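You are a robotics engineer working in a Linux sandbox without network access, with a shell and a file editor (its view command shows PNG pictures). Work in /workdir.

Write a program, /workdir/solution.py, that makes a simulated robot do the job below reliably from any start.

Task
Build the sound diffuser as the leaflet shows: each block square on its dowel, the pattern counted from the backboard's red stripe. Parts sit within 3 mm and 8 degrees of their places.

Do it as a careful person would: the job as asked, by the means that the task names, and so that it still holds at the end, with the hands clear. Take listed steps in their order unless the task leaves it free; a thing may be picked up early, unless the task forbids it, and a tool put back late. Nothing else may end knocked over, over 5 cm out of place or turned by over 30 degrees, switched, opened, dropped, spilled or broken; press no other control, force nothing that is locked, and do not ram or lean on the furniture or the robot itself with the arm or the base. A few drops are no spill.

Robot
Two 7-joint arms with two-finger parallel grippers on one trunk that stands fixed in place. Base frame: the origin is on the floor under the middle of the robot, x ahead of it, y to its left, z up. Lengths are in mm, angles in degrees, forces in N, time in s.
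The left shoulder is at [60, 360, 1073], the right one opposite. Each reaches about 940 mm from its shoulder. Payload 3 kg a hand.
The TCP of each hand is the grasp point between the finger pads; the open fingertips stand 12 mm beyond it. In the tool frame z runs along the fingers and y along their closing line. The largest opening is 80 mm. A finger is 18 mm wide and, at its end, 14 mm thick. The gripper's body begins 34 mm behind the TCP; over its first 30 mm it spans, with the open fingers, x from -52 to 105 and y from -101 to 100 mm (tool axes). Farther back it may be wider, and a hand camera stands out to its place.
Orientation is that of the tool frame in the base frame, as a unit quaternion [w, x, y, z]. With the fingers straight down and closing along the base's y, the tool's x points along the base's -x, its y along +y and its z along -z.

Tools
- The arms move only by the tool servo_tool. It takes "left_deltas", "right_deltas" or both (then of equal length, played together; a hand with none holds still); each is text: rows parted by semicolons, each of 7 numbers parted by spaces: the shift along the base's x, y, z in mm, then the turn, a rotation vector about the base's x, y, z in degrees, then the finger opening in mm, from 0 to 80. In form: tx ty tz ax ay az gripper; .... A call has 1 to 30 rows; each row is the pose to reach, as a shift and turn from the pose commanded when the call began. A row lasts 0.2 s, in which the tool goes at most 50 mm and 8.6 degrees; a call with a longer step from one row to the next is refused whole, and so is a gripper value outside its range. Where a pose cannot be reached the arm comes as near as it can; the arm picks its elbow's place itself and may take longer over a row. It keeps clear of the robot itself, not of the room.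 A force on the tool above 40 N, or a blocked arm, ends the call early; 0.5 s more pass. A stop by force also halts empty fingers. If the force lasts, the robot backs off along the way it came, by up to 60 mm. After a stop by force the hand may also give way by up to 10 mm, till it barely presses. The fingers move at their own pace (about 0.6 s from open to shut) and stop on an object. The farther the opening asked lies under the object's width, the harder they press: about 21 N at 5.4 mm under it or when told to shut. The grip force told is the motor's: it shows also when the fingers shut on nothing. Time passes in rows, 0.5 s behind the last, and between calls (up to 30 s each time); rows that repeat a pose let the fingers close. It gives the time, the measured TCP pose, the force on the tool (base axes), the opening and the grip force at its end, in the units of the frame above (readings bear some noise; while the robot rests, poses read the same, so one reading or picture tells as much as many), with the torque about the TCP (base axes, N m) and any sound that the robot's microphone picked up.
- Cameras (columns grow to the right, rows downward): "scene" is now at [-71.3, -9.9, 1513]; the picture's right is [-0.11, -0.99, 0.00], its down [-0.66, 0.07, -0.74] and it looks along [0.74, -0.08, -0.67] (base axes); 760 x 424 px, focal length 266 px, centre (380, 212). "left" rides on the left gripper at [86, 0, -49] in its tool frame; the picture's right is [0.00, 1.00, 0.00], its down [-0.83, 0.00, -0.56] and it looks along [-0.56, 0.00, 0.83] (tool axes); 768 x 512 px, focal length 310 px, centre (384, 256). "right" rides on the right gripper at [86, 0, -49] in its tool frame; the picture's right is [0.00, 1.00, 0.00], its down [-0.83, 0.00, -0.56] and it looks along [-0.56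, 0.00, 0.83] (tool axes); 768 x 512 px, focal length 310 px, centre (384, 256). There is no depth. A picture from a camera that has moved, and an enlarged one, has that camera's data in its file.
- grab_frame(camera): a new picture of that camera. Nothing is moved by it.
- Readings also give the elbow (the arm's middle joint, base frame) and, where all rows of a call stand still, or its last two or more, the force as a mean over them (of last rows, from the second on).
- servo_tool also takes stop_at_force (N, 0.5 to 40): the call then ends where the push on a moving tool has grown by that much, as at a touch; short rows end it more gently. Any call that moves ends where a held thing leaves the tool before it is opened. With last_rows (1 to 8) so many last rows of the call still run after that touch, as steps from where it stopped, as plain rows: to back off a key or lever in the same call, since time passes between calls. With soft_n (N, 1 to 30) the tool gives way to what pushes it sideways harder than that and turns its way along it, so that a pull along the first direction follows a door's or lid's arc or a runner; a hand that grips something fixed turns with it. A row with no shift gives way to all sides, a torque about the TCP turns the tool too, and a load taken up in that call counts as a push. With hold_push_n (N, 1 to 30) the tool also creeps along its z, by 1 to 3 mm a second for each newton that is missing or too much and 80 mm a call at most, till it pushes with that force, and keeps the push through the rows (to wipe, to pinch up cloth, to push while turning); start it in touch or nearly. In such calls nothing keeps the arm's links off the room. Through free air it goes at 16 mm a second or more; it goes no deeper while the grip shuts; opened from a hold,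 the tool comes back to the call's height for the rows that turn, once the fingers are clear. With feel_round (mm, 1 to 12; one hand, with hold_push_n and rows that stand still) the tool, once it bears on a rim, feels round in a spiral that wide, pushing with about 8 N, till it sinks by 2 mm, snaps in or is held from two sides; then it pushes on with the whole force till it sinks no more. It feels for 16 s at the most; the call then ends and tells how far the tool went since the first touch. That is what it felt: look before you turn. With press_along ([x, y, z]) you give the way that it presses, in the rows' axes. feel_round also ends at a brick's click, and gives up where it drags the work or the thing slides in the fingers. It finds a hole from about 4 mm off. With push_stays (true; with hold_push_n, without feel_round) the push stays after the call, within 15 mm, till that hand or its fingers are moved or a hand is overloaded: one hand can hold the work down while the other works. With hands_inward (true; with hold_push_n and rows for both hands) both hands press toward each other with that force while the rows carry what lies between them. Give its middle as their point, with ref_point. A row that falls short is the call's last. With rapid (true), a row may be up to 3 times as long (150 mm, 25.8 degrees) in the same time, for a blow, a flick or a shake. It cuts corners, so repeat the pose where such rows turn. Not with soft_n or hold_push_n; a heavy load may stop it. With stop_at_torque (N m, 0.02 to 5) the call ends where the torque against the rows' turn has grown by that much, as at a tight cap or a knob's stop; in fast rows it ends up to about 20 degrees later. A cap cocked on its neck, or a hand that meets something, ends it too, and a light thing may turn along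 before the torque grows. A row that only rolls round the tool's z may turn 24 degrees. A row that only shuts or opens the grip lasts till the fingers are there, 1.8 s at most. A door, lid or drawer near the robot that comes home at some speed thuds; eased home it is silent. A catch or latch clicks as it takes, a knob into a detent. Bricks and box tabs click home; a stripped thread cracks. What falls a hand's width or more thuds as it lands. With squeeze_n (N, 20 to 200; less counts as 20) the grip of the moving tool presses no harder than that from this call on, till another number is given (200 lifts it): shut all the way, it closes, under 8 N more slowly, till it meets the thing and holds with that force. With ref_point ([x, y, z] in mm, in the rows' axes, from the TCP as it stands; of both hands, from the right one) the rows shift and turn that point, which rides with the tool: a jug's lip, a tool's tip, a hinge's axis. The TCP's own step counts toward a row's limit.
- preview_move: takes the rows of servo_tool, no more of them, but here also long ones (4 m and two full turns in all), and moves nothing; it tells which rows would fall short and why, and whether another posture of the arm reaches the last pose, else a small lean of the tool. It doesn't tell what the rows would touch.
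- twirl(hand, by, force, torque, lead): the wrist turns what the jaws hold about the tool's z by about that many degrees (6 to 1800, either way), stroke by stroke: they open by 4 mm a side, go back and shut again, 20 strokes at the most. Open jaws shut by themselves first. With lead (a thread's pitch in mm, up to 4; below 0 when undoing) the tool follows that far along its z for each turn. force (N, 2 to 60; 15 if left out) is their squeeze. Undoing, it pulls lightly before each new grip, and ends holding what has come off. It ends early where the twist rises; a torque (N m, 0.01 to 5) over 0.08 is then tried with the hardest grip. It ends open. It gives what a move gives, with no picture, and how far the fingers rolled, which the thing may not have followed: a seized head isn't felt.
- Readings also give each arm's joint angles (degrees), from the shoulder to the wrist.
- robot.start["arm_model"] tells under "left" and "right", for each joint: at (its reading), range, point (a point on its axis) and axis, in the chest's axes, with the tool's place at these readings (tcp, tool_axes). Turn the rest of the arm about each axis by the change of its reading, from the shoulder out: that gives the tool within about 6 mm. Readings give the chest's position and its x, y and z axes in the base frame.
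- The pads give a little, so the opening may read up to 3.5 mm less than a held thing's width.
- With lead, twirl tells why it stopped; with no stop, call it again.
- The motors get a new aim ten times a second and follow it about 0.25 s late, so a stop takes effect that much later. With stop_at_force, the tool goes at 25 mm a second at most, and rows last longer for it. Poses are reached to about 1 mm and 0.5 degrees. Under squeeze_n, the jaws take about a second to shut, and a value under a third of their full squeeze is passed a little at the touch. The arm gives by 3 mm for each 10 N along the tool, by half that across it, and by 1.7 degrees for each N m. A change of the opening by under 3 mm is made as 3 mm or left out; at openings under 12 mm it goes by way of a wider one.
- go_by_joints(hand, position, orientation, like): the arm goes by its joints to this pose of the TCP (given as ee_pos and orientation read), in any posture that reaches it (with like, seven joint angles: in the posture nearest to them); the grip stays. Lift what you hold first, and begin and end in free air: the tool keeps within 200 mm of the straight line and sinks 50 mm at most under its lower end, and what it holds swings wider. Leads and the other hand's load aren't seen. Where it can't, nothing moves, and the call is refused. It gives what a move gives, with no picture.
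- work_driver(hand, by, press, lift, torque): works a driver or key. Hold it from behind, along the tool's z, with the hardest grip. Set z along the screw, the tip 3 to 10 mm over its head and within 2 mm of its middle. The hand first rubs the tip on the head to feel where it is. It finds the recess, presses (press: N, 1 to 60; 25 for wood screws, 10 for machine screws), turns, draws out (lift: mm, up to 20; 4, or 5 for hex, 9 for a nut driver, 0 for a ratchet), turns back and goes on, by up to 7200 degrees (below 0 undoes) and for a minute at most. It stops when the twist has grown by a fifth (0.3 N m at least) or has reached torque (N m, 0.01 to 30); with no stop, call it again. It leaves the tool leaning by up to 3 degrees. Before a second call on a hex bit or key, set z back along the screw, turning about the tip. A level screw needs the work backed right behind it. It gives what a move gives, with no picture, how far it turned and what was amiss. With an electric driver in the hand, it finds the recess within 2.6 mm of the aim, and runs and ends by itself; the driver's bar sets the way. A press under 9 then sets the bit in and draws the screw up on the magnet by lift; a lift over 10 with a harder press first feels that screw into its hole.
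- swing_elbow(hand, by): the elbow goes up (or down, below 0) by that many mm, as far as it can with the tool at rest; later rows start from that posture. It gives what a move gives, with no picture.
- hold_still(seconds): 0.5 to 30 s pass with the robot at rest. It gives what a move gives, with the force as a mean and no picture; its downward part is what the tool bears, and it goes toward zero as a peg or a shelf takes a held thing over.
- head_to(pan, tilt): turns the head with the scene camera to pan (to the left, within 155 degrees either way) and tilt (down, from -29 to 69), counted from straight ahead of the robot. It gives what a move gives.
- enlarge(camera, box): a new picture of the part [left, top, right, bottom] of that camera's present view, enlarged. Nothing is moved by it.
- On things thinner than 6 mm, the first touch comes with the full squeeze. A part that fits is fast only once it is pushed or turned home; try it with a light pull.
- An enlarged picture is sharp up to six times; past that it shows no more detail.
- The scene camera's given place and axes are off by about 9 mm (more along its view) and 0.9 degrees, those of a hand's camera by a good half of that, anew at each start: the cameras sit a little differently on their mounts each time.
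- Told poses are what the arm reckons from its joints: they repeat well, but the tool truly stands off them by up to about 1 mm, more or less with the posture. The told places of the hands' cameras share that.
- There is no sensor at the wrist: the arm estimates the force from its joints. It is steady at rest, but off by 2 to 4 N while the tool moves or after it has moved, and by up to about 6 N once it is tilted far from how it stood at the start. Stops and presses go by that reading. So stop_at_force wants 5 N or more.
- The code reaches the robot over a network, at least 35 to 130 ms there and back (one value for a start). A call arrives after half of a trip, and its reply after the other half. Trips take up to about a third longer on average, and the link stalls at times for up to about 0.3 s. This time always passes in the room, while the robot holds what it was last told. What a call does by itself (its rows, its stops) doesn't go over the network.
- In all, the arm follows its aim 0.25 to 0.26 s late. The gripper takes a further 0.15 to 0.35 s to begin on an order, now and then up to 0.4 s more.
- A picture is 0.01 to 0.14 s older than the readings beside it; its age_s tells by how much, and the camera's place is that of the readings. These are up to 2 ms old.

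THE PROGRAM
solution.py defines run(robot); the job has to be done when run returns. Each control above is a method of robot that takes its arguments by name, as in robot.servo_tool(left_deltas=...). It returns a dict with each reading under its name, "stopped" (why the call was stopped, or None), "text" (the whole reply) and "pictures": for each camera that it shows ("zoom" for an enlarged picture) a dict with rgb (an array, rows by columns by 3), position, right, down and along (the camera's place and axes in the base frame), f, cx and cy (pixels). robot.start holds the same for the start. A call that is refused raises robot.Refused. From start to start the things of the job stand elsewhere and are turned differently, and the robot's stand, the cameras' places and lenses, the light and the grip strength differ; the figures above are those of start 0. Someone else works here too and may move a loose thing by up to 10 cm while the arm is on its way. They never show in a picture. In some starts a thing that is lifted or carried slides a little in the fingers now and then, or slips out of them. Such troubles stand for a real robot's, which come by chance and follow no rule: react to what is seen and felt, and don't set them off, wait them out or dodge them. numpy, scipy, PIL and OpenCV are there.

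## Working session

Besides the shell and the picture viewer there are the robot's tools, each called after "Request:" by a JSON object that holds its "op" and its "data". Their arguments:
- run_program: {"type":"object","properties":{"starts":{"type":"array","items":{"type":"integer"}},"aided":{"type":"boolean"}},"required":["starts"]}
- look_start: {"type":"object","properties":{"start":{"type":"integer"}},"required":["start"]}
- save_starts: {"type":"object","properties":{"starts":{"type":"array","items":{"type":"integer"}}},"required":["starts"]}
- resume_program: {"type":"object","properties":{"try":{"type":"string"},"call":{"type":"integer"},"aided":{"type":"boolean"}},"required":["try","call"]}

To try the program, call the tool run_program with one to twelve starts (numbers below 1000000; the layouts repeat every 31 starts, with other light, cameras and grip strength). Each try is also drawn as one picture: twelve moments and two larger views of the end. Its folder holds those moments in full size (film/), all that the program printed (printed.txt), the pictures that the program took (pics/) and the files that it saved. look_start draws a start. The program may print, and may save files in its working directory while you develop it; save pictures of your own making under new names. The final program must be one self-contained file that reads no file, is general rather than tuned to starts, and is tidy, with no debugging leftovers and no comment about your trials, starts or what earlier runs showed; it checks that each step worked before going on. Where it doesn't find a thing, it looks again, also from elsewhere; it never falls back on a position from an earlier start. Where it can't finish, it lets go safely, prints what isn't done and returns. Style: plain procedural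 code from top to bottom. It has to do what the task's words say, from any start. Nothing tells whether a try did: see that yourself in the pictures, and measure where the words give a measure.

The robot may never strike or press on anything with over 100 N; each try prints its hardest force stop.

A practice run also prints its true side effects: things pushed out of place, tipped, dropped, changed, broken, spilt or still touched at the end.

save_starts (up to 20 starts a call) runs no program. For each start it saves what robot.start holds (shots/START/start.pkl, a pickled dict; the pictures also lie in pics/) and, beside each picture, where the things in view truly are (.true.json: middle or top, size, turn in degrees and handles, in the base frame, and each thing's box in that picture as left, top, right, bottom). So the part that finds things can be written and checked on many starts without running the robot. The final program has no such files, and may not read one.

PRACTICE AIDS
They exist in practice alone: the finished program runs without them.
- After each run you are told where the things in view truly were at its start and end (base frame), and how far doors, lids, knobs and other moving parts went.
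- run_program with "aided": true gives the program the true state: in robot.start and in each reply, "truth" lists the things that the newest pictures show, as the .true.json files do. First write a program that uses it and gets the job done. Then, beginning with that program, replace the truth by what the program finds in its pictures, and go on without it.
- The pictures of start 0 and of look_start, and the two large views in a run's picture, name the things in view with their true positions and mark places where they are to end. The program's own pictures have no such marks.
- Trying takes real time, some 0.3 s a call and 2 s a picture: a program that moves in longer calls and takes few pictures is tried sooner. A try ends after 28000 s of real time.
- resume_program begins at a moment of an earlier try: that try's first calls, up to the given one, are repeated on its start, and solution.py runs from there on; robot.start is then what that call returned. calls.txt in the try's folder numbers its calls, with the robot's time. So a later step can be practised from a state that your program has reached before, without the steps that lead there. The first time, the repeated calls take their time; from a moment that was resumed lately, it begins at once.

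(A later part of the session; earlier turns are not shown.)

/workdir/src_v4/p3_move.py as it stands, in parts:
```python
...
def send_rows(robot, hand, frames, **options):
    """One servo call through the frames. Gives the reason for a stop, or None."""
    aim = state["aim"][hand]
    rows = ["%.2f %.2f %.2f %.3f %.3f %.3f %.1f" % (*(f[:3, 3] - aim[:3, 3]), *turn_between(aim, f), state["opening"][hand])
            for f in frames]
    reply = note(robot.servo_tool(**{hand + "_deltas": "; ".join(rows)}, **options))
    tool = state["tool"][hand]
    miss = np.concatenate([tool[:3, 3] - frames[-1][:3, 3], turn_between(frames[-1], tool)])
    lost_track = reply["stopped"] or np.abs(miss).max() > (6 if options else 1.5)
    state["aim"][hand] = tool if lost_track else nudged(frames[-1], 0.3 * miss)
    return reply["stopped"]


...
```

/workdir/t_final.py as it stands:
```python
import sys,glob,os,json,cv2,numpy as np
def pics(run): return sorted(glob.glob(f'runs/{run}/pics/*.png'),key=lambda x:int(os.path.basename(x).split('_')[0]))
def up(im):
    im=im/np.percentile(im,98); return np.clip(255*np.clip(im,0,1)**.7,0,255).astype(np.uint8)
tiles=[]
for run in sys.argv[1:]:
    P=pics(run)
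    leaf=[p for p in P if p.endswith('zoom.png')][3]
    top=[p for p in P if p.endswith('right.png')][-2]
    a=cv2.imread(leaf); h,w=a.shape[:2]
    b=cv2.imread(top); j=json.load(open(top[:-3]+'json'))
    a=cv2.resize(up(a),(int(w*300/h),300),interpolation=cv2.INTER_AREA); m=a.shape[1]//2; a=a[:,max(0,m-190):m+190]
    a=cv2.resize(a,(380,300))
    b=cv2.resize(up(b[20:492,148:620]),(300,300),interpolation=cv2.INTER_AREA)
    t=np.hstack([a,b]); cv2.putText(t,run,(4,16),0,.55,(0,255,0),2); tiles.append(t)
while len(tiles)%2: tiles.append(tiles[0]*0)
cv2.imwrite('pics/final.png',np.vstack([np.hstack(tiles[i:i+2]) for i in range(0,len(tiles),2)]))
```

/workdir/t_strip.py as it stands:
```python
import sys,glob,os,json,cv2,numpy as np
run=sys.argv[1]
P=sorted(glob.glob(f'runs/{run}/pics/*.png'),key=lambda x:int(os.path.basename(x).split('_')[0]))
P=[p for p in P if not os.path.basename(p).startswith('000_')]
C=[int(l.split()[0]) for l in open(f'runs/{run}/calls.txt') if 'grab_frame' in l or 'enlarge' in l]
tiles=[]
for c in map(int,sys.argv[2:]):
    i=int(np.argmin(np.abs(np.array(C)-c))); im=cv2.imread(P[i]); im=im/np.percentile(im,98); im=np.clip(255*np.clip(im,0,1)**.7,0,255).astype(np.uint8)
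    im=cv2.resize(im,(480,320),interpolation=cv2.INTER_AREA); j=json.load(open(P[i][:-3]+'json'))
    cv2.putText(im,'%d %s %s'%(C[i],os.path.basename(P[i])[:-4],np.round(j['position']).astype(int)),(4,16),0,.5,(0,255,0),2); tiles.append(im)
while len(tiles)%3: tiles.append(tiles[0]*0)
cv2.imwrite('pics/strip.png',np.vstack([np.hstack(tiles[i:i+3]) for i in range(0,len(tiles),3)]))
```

Request:
{"op": "run_program", "data": {"starts": [220,274,221,222,223,224,225,226,227,228,229,230]}}

```text
start 220: the program ran to its end; ended at 1188 s after 614 calls; force stops 0; side effects: none; picture: runs/022_start220/film.png
truly, at the start (base frame, mm): dowel backboard middle [743.0, -20.0, 756.0], turned -90.0 degrees; low block middle [625.0, 259.0, 764.0], turned -10.0 degrees; low block middle [702.0, 232.0, 764.0], turned -91.0 degrees; low block middle [745.0, -172.0, 755.0], turned 101.0 degrees; low block middle [704.0, -339.0, 764.0], turned -94.0 degrees; short block middle [903.0, 65.0, 767.0], turned 105.0 degrees; short block middle [720.0, 295.0, 776.0], turned -1.0 degrees; short block middle [675.0, -447.0, 767.0], turned 24.0 degrees; short block middle [704.0, -261.0, 776.0], turned -93.0 degrees; medium block middle [781.0, 309.0, 789.0], turned -87.0 degrees; medium block middle [778.0, 138.0, 780.0], turned -67.0 degrees; medium block middle [782.0, -261.0, 789.0], turned -86.0 degrees; medium block middle [935.0, -308.0, 780.0], turned 26.0 degrees; tall block middle [780.0, 231.0, 801.0], turned -92.0 degrees; tall block middle [948.0, 322.0, 792.0], turned -128.0 degrees; tall block middle [784.0, -321.0, 801.0], turned 5.0 degrees
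truly, at the end (base frame, mm): dowel backboard middle [742.0, -21.0, 756.0], turned -90.0 degrees; low block middle [821.0, -88.0, 773.0], turned -90.0 degrees; low block middle [775.0, 48.0, 773.0], turned -90.0 degrees; low block middle [684.0, -44.0, 773.0], turned -90.0 degrees; low block middle [729.0, 2.0, 773.0], turned 0.0 degrees; short block middle [821.0, 3.0, 785.0], turned -90.0 degrees; short block middle [684.0, 48.0, 785.0], turned -180.0 degrees; short block middle [729.0, -89.0, 785.0], turned 0.0 degrees; medium block middle [729.0, 48.0, 798.0], turned 0.0 degrees; medium block middle [775.0, 2.0, 798.0], turned 0.0 degrees; medium block middle [820.0, -43.0, 798.0], turned 0.0 degrees; medium block middle [684.0, -89.0, 798.0], turned 0.0 degrees; tall block middle [820.0, 48.0, 810.0], turned 0.0 degrees; tall block middle [730.0, -43.0, 810.0], turned -89.0 degrees; tall block middle [684.0, 2.0, 810.0], turned 0.0 degrees; tall block middle [775.0, -89.0, 810.0], turned 0.0 degrees
Trouble: the right arm was stopped: stopped in row 4 (right hand): the held thing left the tool; the commanded pose is now the measured one
Trouble: the right arm was stopped: stopped in row 4 (right hand): the held thing left the tool; the commanded pose is now the measured one
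Trouble: the right arm was stopped: stopped in row 4 (right hand): the held thing left the tool; the commanded pose is now the measured one
Trouble: the right arm was stopped: stopped in row 4 (right hand): the held thing left the tool; the commanded pose is now the measured one
The diffuser is built.

start 274: the program ran to its end; ended at 1268 s after 631 calls; force stops 0; side effects: none; picture: runs/022_start274/film.png
truly, at the start (base frame, mm): dowel backboard middle [764.0, 32.0, 756.0], turned 1.0 degrees; low block middle [580.0, 327.0, 762.0], turned 180.0 degrees; low block middle [703.0, 266.0, 764.0], turned -87.0 degrees; low block middle [650.0, -439.0, 755.0], turned -88.0 degrees; low block middle [716.0, -285.0, 764.0], turned -23.0 degrees; short block middle [606.0, -7.0, 767.0], turned -153.0 degrees; short block middle [699.0, 344.0, 776.0], turned -88.0 degrees; short block middle [599.0, -126.0, 767.0], turned -94.0 degrees; short block middle [704.0, -211.0, 776.0], turned -93.0 degrees; medium block middle [777.0, 348.0, 789.0], turned -83.0 degrees; medium block middle [610.0, 155.0, 780.0], turned 115.0 degrees; medium block middle [782.0, -211.0, 789.0], turned -86.0 degrees; medium block middle [764.0, -136.0, 780.0], turned -56.0 degrees; tall block middle [781.0, 270.0, 801.0], turned -88.0 degrees; tall block middle [918.0, 391.0, 792.0], turned -109.0 degrees; tall block middle [782.0, -289.0, 801.0], turned -85.0 degrees
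truly, at the end (base frame, mm): dowel backboard middle [764.0, 31.0, 756.0], turned 0.0 degrees; low block middle [831.0, 110.0, 773.0], turned 0.0 degrees; low block middle [695.0, 64.0, 773.0], turned -180.0 degrees; low block middle [787.0, -27.0, 773.0], turned 91.0 degrees; low block middle [741.0, 18.0, 773.0], turned -89.0 degrees; short block middle [786.0, 64.0, 785.0], turned -90.0 degrees; short block middle [832.0, 19.0, 785.0], turned -180.0 degrees; short block middle [740.0, 110.0, 785.0], turned -89.0 degrees; short block middle [696.0, -28.0, 785.0], turned 0.0 degrees; medium block middle [741.0, 64.0, 798.0], turned -180.0 degrees; medium block middle [786.0, 110.0, 798.0], turned 90.0 degrees; medium block middle [832.0, -27.0, 798.0], turned 0.0 degrees; medium block middle [696.0, 18.0, 798.0], turned 0.0 degrees; tall block middle [832.0, 65.0, 810.0], turned 0.0 degrees; tall block middle [694.0, 109.0, 810.0], turned -180.0 degrees; tall block middle [787.0, 18.0, 810.0], turned -90.0 degrees
Trouble: the medium block is not where it was
Trouble: no short block can be brought to its dowel
Trouble: no short block can be brought to its dowel
Trouble: no short block can be brought to its dowel
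Trouble: no short block can be brought to its dowel
Trouble: no short block can be brought to its dowel
Not done: these dowels (row from the stripe, column) have no block: [(0, 1), (1, 3)]

start 221: the program ran to its end; ended at 906 s after 477 calls; force stops 0; side effects: none; picture: runs/022_start221/film.png
truly, at the start (base frame, mm): dowel backboard middle [743.0, -20.0, 756.0], turned -90.0 degrees; low block middle [627.0, 325.0, 764.0], turned 150.0 degrees; low block middle [715.0, 232.0, 764.0], turned -74.0 degrees; low block middle [604.0, -238.0, 764.0], turned -47.0 degrees; low block middle [704.0, -339.0, 764.0], turned -94.0 degrees; short block middle [601.0, 207.0, 776.0], turned 161.0 degrees; short block middle [704.0, 299.0, 776.0], turned -91.0 degrees; short block middle [595.0, -390.0, 774.0], turned -29.0 degrees; short block middle [714.0, -230.0, 776.0], turned -175.0 degrees; medium block middle [782.0, 299.0, 789.0], turned -86.0 degrees; medium block middle [795.0, 127.0, 780.0], turned 92.0 degrees; medium block middle [792.0, -258.0, 789.0], turned -172.0 degrees; medium block middle [941.0, -348.0, 762.0], turned -15.0 degrees; tall block middle [782.0, 221.0, 801.0], turned -91.0 degrees; tall block middle [882.0, 413.0, 792.0], turned -136.0 degrees; tall block middle [782.0, -339.0, 801.0], turned -85.0 degrees
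truly, at the end (base frame, mm): dowel backboard middle [744.0, -21.0, 756.0], turned -91.0 degrees; low block middle [778.0, 47.0, 773.0], turned -90.0 degrees; low block middle [685.0, -43.0, 773.0], turned 179.0 degrees; low block middle [822.0, -90.0, 773.0], turned -90.0 degrees; low block middle [732.0, 2.0, 773.0], turned -91.0 degrees; short block middle [823.0, 0.0, 785.0], turned 89.0 degrees; short block middle [730.0, -89.0, 785.0], turned -91.0 degrees; short block middle [687.0, 48.0, 785.0], turned 89.0 degrees; medium block middle [732.0, 47.0, 798.0], turned 0.0 degrees; medium block middle [778.0, 1.0, 798.0], turned 179.0 degrees; medium block middle [822.0, -45.0, 798.0], turned -91.0 degrees; medium block middle [685.0, -89.0, 798.0], turned 179.0 degrees; tall block middle [824.0, 46.0, 810.0], turned -1.0 degrees; tall block middle [686.0, 3.0, 810.0], turned 88.0 degrees; tall block middle [776.0, -90.0, 810.0], turned 0.0 degrees; tall block middle [731.0, -44.0, 810.0], turned 179.0 degrees
The diffuser is built.

start 222: the program ran to its end; ended at 985 s after 465 calls; force stops 0; side effects: none; picture: runs/022_start222/film.png
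truly, at the start (base frame, mm): dowel backboard middle [748.0, -32.0, 756.0], turned -91.0 degrees; low block middle [687.0, 438.0, 755.0], turned 23.0 degrees; low block middle [704.0, 221.0, 764.0], turned -90.0 degrees; low block middle [581.0, -116.0, 755.0], turned -86.0 degrees; low block middle [704.0, -339.0, 764.0], turned -94.0 degrees; short block middle [849.0, 137.0, 767.0], turned -129.0 degrees; short block middle [704.0, 299.0, 776.0], turned -91.0 degrees; short block middle [708.0, -435.0, 767.0], turned 10.0 degrees; short block middle [704.0, -261.0, 776.0], turned -93.0 degrees; medium block middle [782.0, 299.0, 789.0], turned -86.0 degrees; medium block middle [922.0, 95.0, 780.0], turned -78.0 degrees; medium block middle [782.0, -261.0, 789.0], turned -86.0 degrees; medium block middle [754.0, -179.0, 780.0], turned -121.0 degrees; tall block middle [782.0, 221.0, 801.0], turned -91.0 degrees; tall block middle [742.0, 123.0, 792.0], turned 143.0 degrees; tall block middle [768.0, -367.0, 801.0], turned 81.0 degrees
truly, at the end (base frame, mm): dowel backboard middle [748.0, -31.0, 756.0], turned -91.0 degrees; low block middle [782.0, 36.0, 773.0], turned -91.0 degrees; low block middle [735.0, -8.0, 773.0], turned 88.0 degrees; low block middle [825.0, -101.0, 773.0], turned -2.0 degrees; low block middle [750.0, -163.0, 835.0], turned -103.0 degrees; short block middle [849.0, 137.0, 767.0], turned -129.0 degrees; short block middle [704.0, 299.0, 776.0], turned -91.0 degrees; short block middle [708.0, -435.0, 767.0], turned 10.0 degrees; short block middle [704.0, -261.0, 776.0], turned -93.0 degrees; medium block middle [782.0, 299.0, 789.0], turned -86.0 degrees; medium block middle [644.0, 373.0, 780.0], turned 0.0 degrees; medium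 block middle [782.0, -261.0, 789.0], turned -86.0 degrees; medium block middle [754.0, -179.0, 780.0], turned -123.0 degrees; tall block middle [660.0, 486.0, 792.0], turned -30.0 degrees; tall block middle [742.0, 123.0, 792.0], turned 143.0 degrees; tall block middle [660.0, -508.0, 792.0], turned 30.0 degrees
Trouble: the right arm was stopped: stopped in row 11 (right hand): the held thing left the tool; the commanded pose is now the measured one
Trouble: only 14 blocks are in sight
Trouble: only 14 blocks are in sight
Trouble: no low block can be brought to its dowel
Trouble: only 14 blocks are in sight
Trouble: only 14 blocks are in sight
Trouble: no low block can be brought to its dowel
Trouble: no low block can be brought to its dowel
Trouble: no low block can be brought to its dowel
Trouble: no low block can be brought to its dowel
Trouble: no low block can be brought to its dowel
Not done: these dowels (row from the stripe, column) have no block: [(0, 0), (0, 1), (0, 2), (0, 3), (1, 0), (1, 2), (1, 3), (2, 1), (2, 2), (2, 3), (3, 0), (3, 1), (3, 2)]

start 223: the program ran to its end; ended at 902 s after 471 calls; force stops 0; side effects: none; picture: runs/022_start223/film.png
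truly, at the start (base frame, mm): dowel backboard middle [743.0, -70.0, 756.0], turned -90.0 degrees; low block middle [653.0, 407.0, 755.0], turned -53.0 degrees; low block middle [704.0, 171.0, 764.0], turned -90.0 degrees; low block middle [766.0, -228.0, 755.0], turned 120.0 degrees; low block middle [704.0, -389.0, 764.0], turned -94.0 degrees; short block middle [839.0, 350.0, 767.0], turned 101.0 degrees; short block middle [704.0, 249.0, 776.0], turned -91.0 degrees; short block middle [596.0, -492.0, 767.0], turned 177.0 degrees; short block middle [634.0, -294.0, 776.0], turned 100.0 degrees; medium block middle [778.0, 256.0, 789.0], turned -29.0 degrees; medium block middle [931.0, -140.0, 780.0], turned -136.0 degrees; medium block middle [782.0, -311.0, 789.0], turned -86.0 degrees; medium block middle [688.0, -530.0, 780.0], turned -33.0 degrees; tall block middle [782.0, 171.0, 801.0], turned -91.0 degrees; tall block middle [626.0, 158.0, 801.0], turned 169.0 degrees; tall block middle [782.0, -389.0, 801.0], turned -85.0 degrees
truly, at the end (base frame, mm): dowel backboard middle [742.0, -71.0, 756.0], turned -90.0 degrees; low block middle [684.0, -93.0, 773.0], turned -91.0 degrees; low block middle [730.0, -48.0, 773.0], turned 180.0 degrees; low block middle [821.0, -139.0, 773.0], turned -179.0 degrees; low block middle [775.0, -2.0, 773.0], turned -90.0 degrees; short block middle [684.0, -2.0, 785.0], turned 0.0 degrees; short block middle [775.0, -93.0, 785.0], turned 1.0 degrees; short block middle [821.0, -47.0, 785.0], turned -180.0 degrees; short block middle [730.0, -139.0, 785.0], turned -180.0 degrees; medium block middle [730.0, -2.0, 798.0], turned 90.0 degrees; medium block middle [821.0, -93.0, 798.0], turned -179.0 degrees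; medium block middle [684.0, -139.0, 798.0], turned 179.0 degrees; medium block middle [776.0, -48.0, 798.0], turned 0.0 degrees; tall block middle [684.0, -48.0, 810.0], turned -90.0 degrees; tall block middle [730.0, -93.0, 810.0], turned 90.0 degrees; tall block middle [821.0, -2.0, 810.0], turned -90.0 degrees
Trouble: the short block is not where it was
The diffuser is built.

start 224: the program ran to its end; ended at 1015 s after 516 calls; force stops 0; side effects: none; picture: runs/022_start224/film.png
truly, at the start (base frame, mm): dowel backboard middle [765.0, 78.0, 756.0], turned 167.0 degrees; low block middle [847.0, 346.0, 764.0], turned 15.0 degrees; low block middle [704.0, 321.0, 764.0], turned -90.0 degrees; low block middle [581.0, 45.0, 755.0], turned 168.0 degrees; low block middle [704.0, -239.0, 764.0], turned -94.0 degrees; short block middle [588.0, 239.0, 767.0], turned -91.0 degrees; short block middle [704.0, 399.0, 776.0], turned -91.0 degrees; short block middle [697.0, -431.0, 767.0], turned 43.0 degrees; short block middle [720.0, -164.0, 776.0], turned 179.0 degrees; medium block middle [782.0, 399.0, 789.0], turned -86.0 degrees; medium block middle [927.0, 479.0, 780.0], turned -3.0 degrees; medium block middle [782.0, -161.0, 789.0], turned -86.0 degrees; medium block middle [621.0, -176.0, 789.0], turned 55.0 degrees; tall block middle [782.0, 321.0, 801.0], turned -91.0 degrees; tall block middle [934.0, 135.0, 792.0], turned -90.0 degrees; tall block middle [782.0, -239.0, 801.0], turned -85.0 degrees
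truly, at the end (base frame, mm): dowel backboard middle [765.0, 78.0, 756.0], turned 167.0 degrees; low block middle [757.0, 140.0, 773.0], turned -13.0 degrees; low block middle [680.0, 17.0, 773.0], turned -13.0 degrees; short block middle [845.0, 119.0, 785.0], turned -13.0 degrees; short block middle [735.0, 51.0, 785.0], turned 77.0 degrees; short block middle [701.0, 106.0, 785.0], turned 77.0 degrees; short block middle [769.0, -4.0, 785.0], turned -13.0 degrees; medium block middle [780.0, 41.0, 798.0], turned 77.0 degrees; medium block middle [725.0, 7.0, 798.0], turned -103.0 degrees; medium block middle [712.0, 151.0, 798.0], turned 77.0 degrees; medium block middle [835.0, 75.0, 798.0], turned 167.0 degrees; tall block middle [814.0, -14.0, 810.0], turned -13.0 degrees; tall block middle [801.0, 130.0, 810.0], turned -103.0 degrees; tall block middle [691.0, 62.0, 810.0], turned -103.0 degrees; tall block middle [746.0, 96.0, 810.0], turned -13.0 degrees
Trouble: the low block is not where it was
Trouble: the right arm was stopped: stopped in row 3 (right hand): the held thing left the tool; the commanded pose is now the measured one
The diffuser is built.

start 225: the program ran to its end; ended at 553 s after 265 calls; force stops 0; side effects: none; picture: runs/022_start225/film.png
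truly, at the start (base frame, mm): dowel backboard middle [761.0, 21.0, 756.0], turned -82.0 degrees; low block middle [813.0, 187.0, 755.0], turned -106.0 degrees; low block middle [704.0, 271.0, 764.0], turned -90.0 degrees; low block middle [667.0, -144.0, 755.0], turned -19.0 degrees; low block middle [704.0, -289.0, 764.0], turned -94.0 degrees; short block middle [598.0, 43.0, 767.0], turned 4.0 degrees; short block middle [704.0, 349.0, 776.0], turned -91.0 degrees; short block middle [689.0, -379.0, 767.0], turned 27.0 degrees; short block middle [704.0, -211.0, 776.0], turned -93.0 degrees; medium block middle [782.0, 349.0, 789.0], turned -86.0 degrees; medium block middle [620.0, 180.0, 780.0], turned -171.0 degrees; medium block middle [772.0, -206.0, 789.0], turned -169.0 degrees; medium block middle [942.0, -212.0, 780.0], turned 21.0 degrees; tall block middle [782.0, 271.0, 801.0], turned -91.0 degrees; tall block middle [623.0, 288.0, 801.0], turned -126.0 degrees; tall block middle [782.0, -289.0, 801.0], turned -85.0 degrees
truly, at the end (base frame, mm): dowel backboard middle [761.0, 21.0, 756.0], turned -82.0 degrees; low block middle [813.0, 187.0, 755.0], turned -106.0 degrees; low block middle [704.0, 271.0, 764.0], turned -90.0 degrees; low block middle [667.0, -144.0, 755.0], turned -19.0 degrees; low block middle [704.0, -289.0, 764.0], turned -94.0 degrees; short block middle [598.0, 43.0, 767.0], turned 4.0 degrees; short block middle [704.0, 349.0, 776.0], turned -91.0 degrees; short block middle [689.0, -379.0, 767.0], turned 27.0 degrees; short block middle [704.0, -211.0, 776.0], turned -93.0 degrees; medium block middle [782.0, 349.0, 789.0], turned -86.0 degrees; medium block middle [620.0, 180.0, 780.0], turned -171.0 degrees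; medium block middle [772.0, -206.0, 789.0], turned -169.0 degrees; medium block middle [942.0, -212.0, 780.0], turned 21.0 degrees; tall block middle [782.0, 271.0, 801.0], turned -91.0 degrees; tall block middle [623.0, 288.0, 801.0], turned -126.0 degrees; tall block middle [782.0, -289.0, 801.0], turned -85.0 degrees
Trouble: the hand did not get down to the low block
Trouble: the hand did not get down to the low block
Trouble: the hand did not get down to the low block
Trouble: the hand did not get down to the low block
Trouble: the hand did not get down to the low block
Trouble: the hand did not get down to the low block
Trouble: the hand did not get down to the low block
Not done: these dowels (row from the stripe, column) have no block: [(0, 0), (0, 1), (0, 2), (0, 3), (1, 0), (1, 1), (1, 2), (1, 3), (2, 0), (2, 1), (2, 2), (2, 3), (3, 0), (3, 1), (3, 2), (3, 3)]

start 226: the program ran to its end; ended at 818 s after 443 calls; force stops 0; side effects: none; picture: runs/022_start226/film.png
truly, at the start (base frame, mm): dowel backboard middle [762.0, 34.0, 756.0], turned -90.0 degrees; low block middle [615.0, 241.0, 764.0], turned -31.0 degrees; low block middle [698.0, 267.0, 764.0], turned -89.0 degrees; low block middle [683.0, -378.0, 755.0], turned -151.0 degrees; low block middle [704.0, -289.0, 764.0], turned -94.0 degrees; short block middle [747.0, 186.0, 767.0], turned -105.0 degrees; short block middle [714.0, 326.0, 776.0], turned 83.0 degrees; short block middle [597.0, -296.0, 776.0], turned 176.0 degrees; short block middle [704.0, -211.0, 776.0], turned -93.0 degrees; medium block middle [775.0, 345.0, 789.0], turned -86.0 degrees; medium block middle [857.0, 184.0, 780.0], turned 140.0 degrees; medium block middle [772.0, -204.0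, 789.0], turned 114.0 degrees; medium block middle [706.0, -127.0, 780.0], turned 156.0 degrees; tall block middle [776.0, 267.0, 801.0], turned -90.0 degrees; tall block middle [811.0, 482.0, 792.0], turned 58.0 degrees; tall block middle [782.0, -289.0, 801.0], turned -85.0 degrees
truly, at the end (base frame, mm): dowel backboard middle [763.0, 35.0, 756.0], turned -90.0 degrees; low block middle [841.0, -34.0, 773.0], turned -89.0 degrees; low block middle [705.0, 12.0, 773.0], turned -90.0 degrees; low block middle [796.0, 103.0, 773.0], turned 90.0 degrees; low block middle [750.0, 57.0, 773.0], turned -90.0 degrees; short block middle [841.0, 57.0, 785.0], turned 90.0 degrees; short block middle [704.0, 103.0, 785.0], turned 89.0 degrees; short block middle [749.0, -34.0, 785.0], turned 0.0 degrees; medium block middle [796.0, 58.0, 798.0], turned 0.0 degrees; medium block middle [841.0, 12.0, 798.0], turned 180.0 degrees; medium block middle [704.0, -34.0, 798.0], turned -1.0 degrees; medium block middle [750.0, 103.0, 798.0], turned 179.0 degrees; tall block middle [750.0, 12.0, 810.0], turned -90.0 degrees; tall block middle [841.0, 103.0, 810.0], turned 89.0 degrees; tall block middle [704.0, 57.0, 810.0], turned -91.0 degrees; tall block middle [796.0, -34.0, 810.0], turned -180.0 degrees
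The diffuser is built.

start 227: the program ran to its end; ended at 867 s after 463 calls; force stops 0; side effects: none; picture: runs/022_start227/film.png
truly, at the start (base frame, mm): dowel backboard middle [779.0, 58.0, 756.0], turned -97.0 degrees; low block middle [606.0, 293.0, 764.0], turned 42.0 degrees; low block middle [704.0, 271.0, 764.0], turned -90.0 degrees; low block middle [725.0, -388.0, 755.0], turned 136.0 degrees; low block middle [704.0, -289.0, 764.0], turned -94.0 degrees; short block middle [598.0, 148.0, 767.0], turned -153.0 degrees; short block middle [700.0, 362.0, 776.0], turned -118.0 degrees; short block middle [807.0, -130.0, 767.0], turned -18.0 degrees; short block middle [704.0, -211.0, 776.0], turned -93.0 degrees; medium block middle [779.0, 436.0, 762.0], turned 81.0 degrees; medium block middle [950.0, 303.0, 780.0], turned -72.0 degrees; medium block middle [782.0, -211.0, 789.0], turned -86.0 degrees; medium block middle [697.0, -98.0, 780.0], turned -91.0 degrees; tall block middle [782.0, 271.0, 801.0], turned -91.0 degrees; tall block middle [937.0, 466.0, 792.0], turned -58.0 degrees; tall block middle [782.0, -289.0, 801.0], turned -85.0 degrees
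truly, at the end (base frame, mm): dowel backboard middle [776.0, 56.0, 756.0], turned -98.0 degrees; low block middle [845.0, -22.0, 773.0], turned -7.0 degrees; low block middle [818.0, 119.0, 773.0], turned 172.0 degrees; low block middle [715.0, 41.0, 773.0], turned -98.0 degrees; short block middle [857.0, 68.0, 785.0], turned 82.0 degrees; short block middle [806.0, 29.0, 785.0], turned -98.0 degrees; short block middle [727.0, 132.0, 785.0], turned -8.0 degrees; short block middle [754.0, -10.0, 785.0], turned -8.0 degrees; medium block middle [709.0, -4.0, 798.0], turned 172.0 degrees; medium block middle [773.0, 126.0, 798.0], turned -98.0 degrees; medium block middle [812.0, 74.0, 798.0], turned -8.0 degrees; medium block middle [851.0, 23.0, 798.0], turned -8.0 degrees; tall block middle [863.0, 113.0, 810.0], turned -97.0 degrees; tall block middle [722.0, 87.0, 810.0], turned 172.0 degrees; tall block middle [800.0, -16.0, 810.0], turned -8.0 degrees; tall block middle [761.0, 35.0, 810.0], turned 82.0 degrees
The diffuser is built.

start 228: the program ran to its end; ended at 1350 s after 688 calls; force stops 0; side effects: diffuser tall on the floor; picture: runs/022_start228/film.png
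truly, at the start (base frame, mm): dowel backboard middle [776.0, -3.0, 756.0], turned 38.0 degrees; low block middle [738.0, 198.0, 755.0], turned -125.0 degrees; low block middle [704.0, 271.0, 764.0], turned -90.0 degrees; low block middle [596.0, -216.0, 764.0], turned 161.0 degrees; low block middle [704.0, -289.0, 764.0], turned -94.0 degrees; short block middle [762.0, 469.0, 767.0], turned 132.0 degrees; short block middle [704.0, 349.0, 776.0], turned -91.0 degrees; short block middle [664.0, -381.0, 767.0], turned -139.0 degrees; short block middle [715.0, -209.0, 776.0], turned -31.0 degrees; medium block middle [782.0, 349.0, 789.0], turned -86.0 degrees; medium block middle [899.0, 448.0, 780.0], turned 152.0 degrees; medium block middle [782.0, -211.0, 789.0], turned -86.0 degrees; medium block middle [860.0, -289.0, 789.0], turned -90.0 degrees; tall block middle [782.0, 271.0, 801.0], turned -91.0 degrees; tall block middle [590.0, 198.0, 792.0], turned 15.0 degrees; tall block middle [783.0, -322.0, 801.0], turned 132.0 degrees
truly, at the end (base frame, mm): dowel backboard middle [776.0, -4.0, 756.0], turned 38.0 degrees; low block middle [766.0, -28.0, 773.0], turned 127.0 degrees; low block middle [783.0, 100.0, 773.0], turned -142.0 degrees; low block middle [830.0, -36.0, 773.0], turned 127.0 degrees; low block middle [702.0, -20.0, 773.0], turned -52.0 degrees; short block middle [775.0, 36.0, 785.0], turned 128.0 degrees; short block middle [839.0, 28.0, 785.0], turned -142.0 degrees; short block middle [710.0, 44.0, 785.0], turned -142.0 degrees; short block middle [758.0, -92.0, 785.0], turned -53.0 degrees; medium block middle [730.0, -56.0, 798.0], turned -51.0 degrees; medium block middle [747.0, 72.0, 798.0], turned 127.0 degrees; medium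 block middle [866.0, -8.0, 798.0], turned 37.0 degrees; medium block middle [738.0, 8.0, 798.0], turned -52.0 degrees; tall block middle [811.0, 64.0, 810.0], turned -52.0 degrees; tall block middle [362.0, 146.0, 22.0], turned -168.0 degrees; tall block middle [802.0, 0.0, 810.0], turned 127.0 degrees
Trouble: the left arm was stopped: stopped in row 5 (left hand): the held thing left the tool; the commanded pose is now the measured one
Trouble: only 15 blocks are in sight
Trouble: only 15 blocks are in sight
Trouble: no tall block can be brought to its dowel
Trouble: only 15 blocks are in sight
Trouble: only 15 blocks are in sight
Trouble: no tall block can be brought to its dowel
Trouble: no tall block can be brought to its dowel
Trouble: no tall block can be brought to its dowel
Trouble: no tall block can be brought to its dowel
Trouble: no tall block can be brought to its dowel
Not done: these dowels (row from the stripe, column) have no block: [(3, 0)]

start 229: the program ran to its end; ended at 888 s after 464 calls; force stops 0; side effects: none; picture: runs/022_start229/film.png
truly, at the start (base frame, mm): dowel backboard middle [790.0, 23.0, 756.0], turned -85.0 degrees; low block middle [593.0, 137.0, 755.0], turned 156.0 degrees; low block middle [696.0, 217.0, 764.0], turned -93.0 degrees; low block middle [574.0, -278.0, 761.0], turned -136.0 degrees; low block middle [704.0, -364.0, 764.0], turned 15.0 degrees; short block middle [627.0, 295.0, 776.0], turned 116.0 degrees; short block middle [700.0, 294.0, 776.0], turned -95.0 degrees; short block middle [733.0, -498.0, 767.0], turned 140.0 degrees; short block middle [648.0, -243.0, 776.0], turned 175.0 degrees; medium block middle [778.0, 290.0, 789.0], turned -90.0 degrees; medium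 block middle [801.0, 404.0, 780.0], turned 105.0 degrees; medium block middle [782.0, -261.0, 789.0], turned -86.0 degrees; medium block middle [860.0, -426.0, 775.0], turned 89.0 degrees; tall block middle [774.0, 212.0, 801.0], turned -94.0 degrees; tall block middle [730.0, 509.0, 792.0], turned 116.0 degrees; tall block middle [786.0, -330.0, 801.0], turned 63.0 degrees
truly, at the end (base frame, mm): dowel backboard middle [790.0, 24.0, 756.0], turned -85.0 degrees; low block middle [874.0, -37.0, 773.0], turned -175.0 degrees; low block middle [734.0, -4.0, 773.0], turned -175.0 degrees; low block middle [817.0, 95.0, 773.0], turned -175.0 degrees; low block middle [776.0, 46.0, 773.0], turned 5.0 degrees; short block middle [866.0, 54.0, 785.0], turned 5.0 degrees; short block middle [726.0, 87.0, 785.0], turned -175.0 degrees; short block middle [825.0, 4.0, 785.0], turned -85.0 degrees; short block middle [784.0, -46.0, 785.0], turned 95.0 degrees; medium block middle [738.0, -50.0, 798.0], turned 5.0 degrees; medium block middle [821.0, 49.0, 798.0], turned 5.0 degrees; medium block middle [771.0, 91.0, 798.0], turned 5.0 degrees; medium block middle [870.0, 8.0, 798.0], turned -175.0 degrees; tall block middle [730.0, 41.0, 810.0], turned -85.0 degrees; tall block middle [862.0, 99.0, 810.0], turned 5.0 degrees; tall block middle [780.0, 0.0, 810.0], turned 5.0 degrees
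Trouble: the medium block is not where it was
The diffuser is built.

start 230: the program ran to its end; ended at 3436 s after 1669 calls; force stops 0; side effects: none; picture: runs/022_start230/film.png
truly, at the start (base frame, mm): dowel backboard middle [790.0, 79.0, 756.0], turned 61.0 degrees; low block middle [599.0, 118.0, 755.0], turned 0.0 degrees; low block middle [704.0, 271.0, 764.0], turned -90.0 degrees; low block middle [849.0, -235.0, 764.0], turned -114.0 degrees; low block middle [704.0, -289.0, 764.0], turned -94.0 degrees; short block middle [626.0, 271.0, 776.0], turned -89.0 degrees; short block middle [704.0, 349.0, 776.0], turned -91.0 degrees; short block middle [811.0, -111.0, 767.0], turned 106.0 degrees; short block middle [704.0, -211.0, 776.0], turned -93.0 degrees; medium block middle [782.0, 349.0, 789.0], turned -86.0 degrees; medium block middle [936.0, 316.0, 780.0], turned 46.0 degrees; medium block middle [782.0, -211.0, 789.0], turned -86.0 degrees; medium block middle [888.0, -317.0, 789.0], turned -53.0 degrees; tall block middle [782.0, 271.0, 801.0], turned -91.0 degrees; tall block middle [822.0, 465.0, 792.0], turned -8.0 degrees; tall block middle [782.0, -289.0, 801.0], turned -85.0 degrees
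truly, at the end (base frame, mm): dowel backboard middle [789.0, 79.0, 756.0], turned 61.0 degrees; low block middle [852.0, 70.0, 773.0], turned -29.0 degrees; low block middle [789.0, 53.0, 773.0], turned 150.0 degrees; low block middle [659.0, -28.0, 762.0], turned -120.0 degrees; low block middle [727.0, 36.0, 773.0], turned 150.0 degrees; short block middle [626.0, 271.0, 776.0], turned -89.0 degrees; short block middle [660.0, 452.0, 767.0], turned -120.0 degrees; short block middle [811.0, -106.0, 767.0], turned 101.0 degrees; short block middle [704.0, -211.0, 776.0], turned -93.0 degrees; medium block middle [782.0, 349.0, 789.0], turned -86.0 degrees; medium block middle [936.0, 316.0, 780.0], turned 46.0 degrees; medium block middle [782.0, -171.0, 771.0], turned 90.0 degrees; medium block middle [888.0, -317.0, 789.0], turned -53.0 degrees; tall block middle [782.0, 271.0, 801.0], turned -91.0 degrees; tall block middle [822.0, 465.0, 792.0], turned -8.0 degrees; tall block middle [722.0, -460.0, 792.0], turned -165.0 degrees
Trouble: the low block is not where it was
Trouble: the left arm was stopped: stopped in row 13 (left hand): the held thing left the tool; the commanded pose is now the measured one
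Trouble: the spot for the low block was not free
Trouble: the tall block is not where it was
Trouble: only 13 blocks are in sight
Trouble: only 13 blocks are in sight
Trouble: the hand did not get down to the tall block
Trouble: only 13 blocks are in sight
Trouble: only 15 blocks are in sight
Trouble: the hand did not get down to the tall block
Trouble: the right arm was stopped: stopped in row 13 (right hand): the held thing left the tool; the commanded pose is now the measured one
Trouble: the low blocks take too many moves
Trouble: the low blocks take too many moves
Trouble: the low blocks take too many moves
Not done: these dowels (row from the stripe, column) have no block: [(0, 0), (0, 1), (0, 3), (1, 0), (1, 2), (1, 3), (2, 1), (2, 2), (2, 3), (3, 0), (3, 1), (3, 2), (3, 3)]
```

```bash
cd /workdir
sed -n '28,64p' runs/022_start225/calls.txt | tr '\n' ';' | sed 's/ s /s /g; s/servo_tool/S/g; s/grab_frame/G/g'; python t_strip.py 022_start225 5 6 7 34 36 40 67 69 100
```

```text
28 51.4s S;29 51.5s G;30 56.4s S;31 85.3s S;32 85.3s G;33 87.5s S;34 87.5s G;35 90.1s S;36 91.3s S;37 96.1s S;38 97.3s S;39 98.4s head_to;40 98.5s G;41 98.6s enlarge;42 98.8s enlarge;43 98.9s enlarge;44 99.0s enlarge;45 102.0s S;46 102.1s G;47 105.4s S;48 105.5s G;49 109.4s S;50 109.4s G;51 113.8s S;52 113.8s G;53 117.3s S;54 117.4s G;55 122.3s S;56 125.5s S;57 125.5s G;58 129.0s S;59 129.1s G;60 133.0s S;61 133.1s G;62 137.4s S;63 137.5s G;64 141.1s S;
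```

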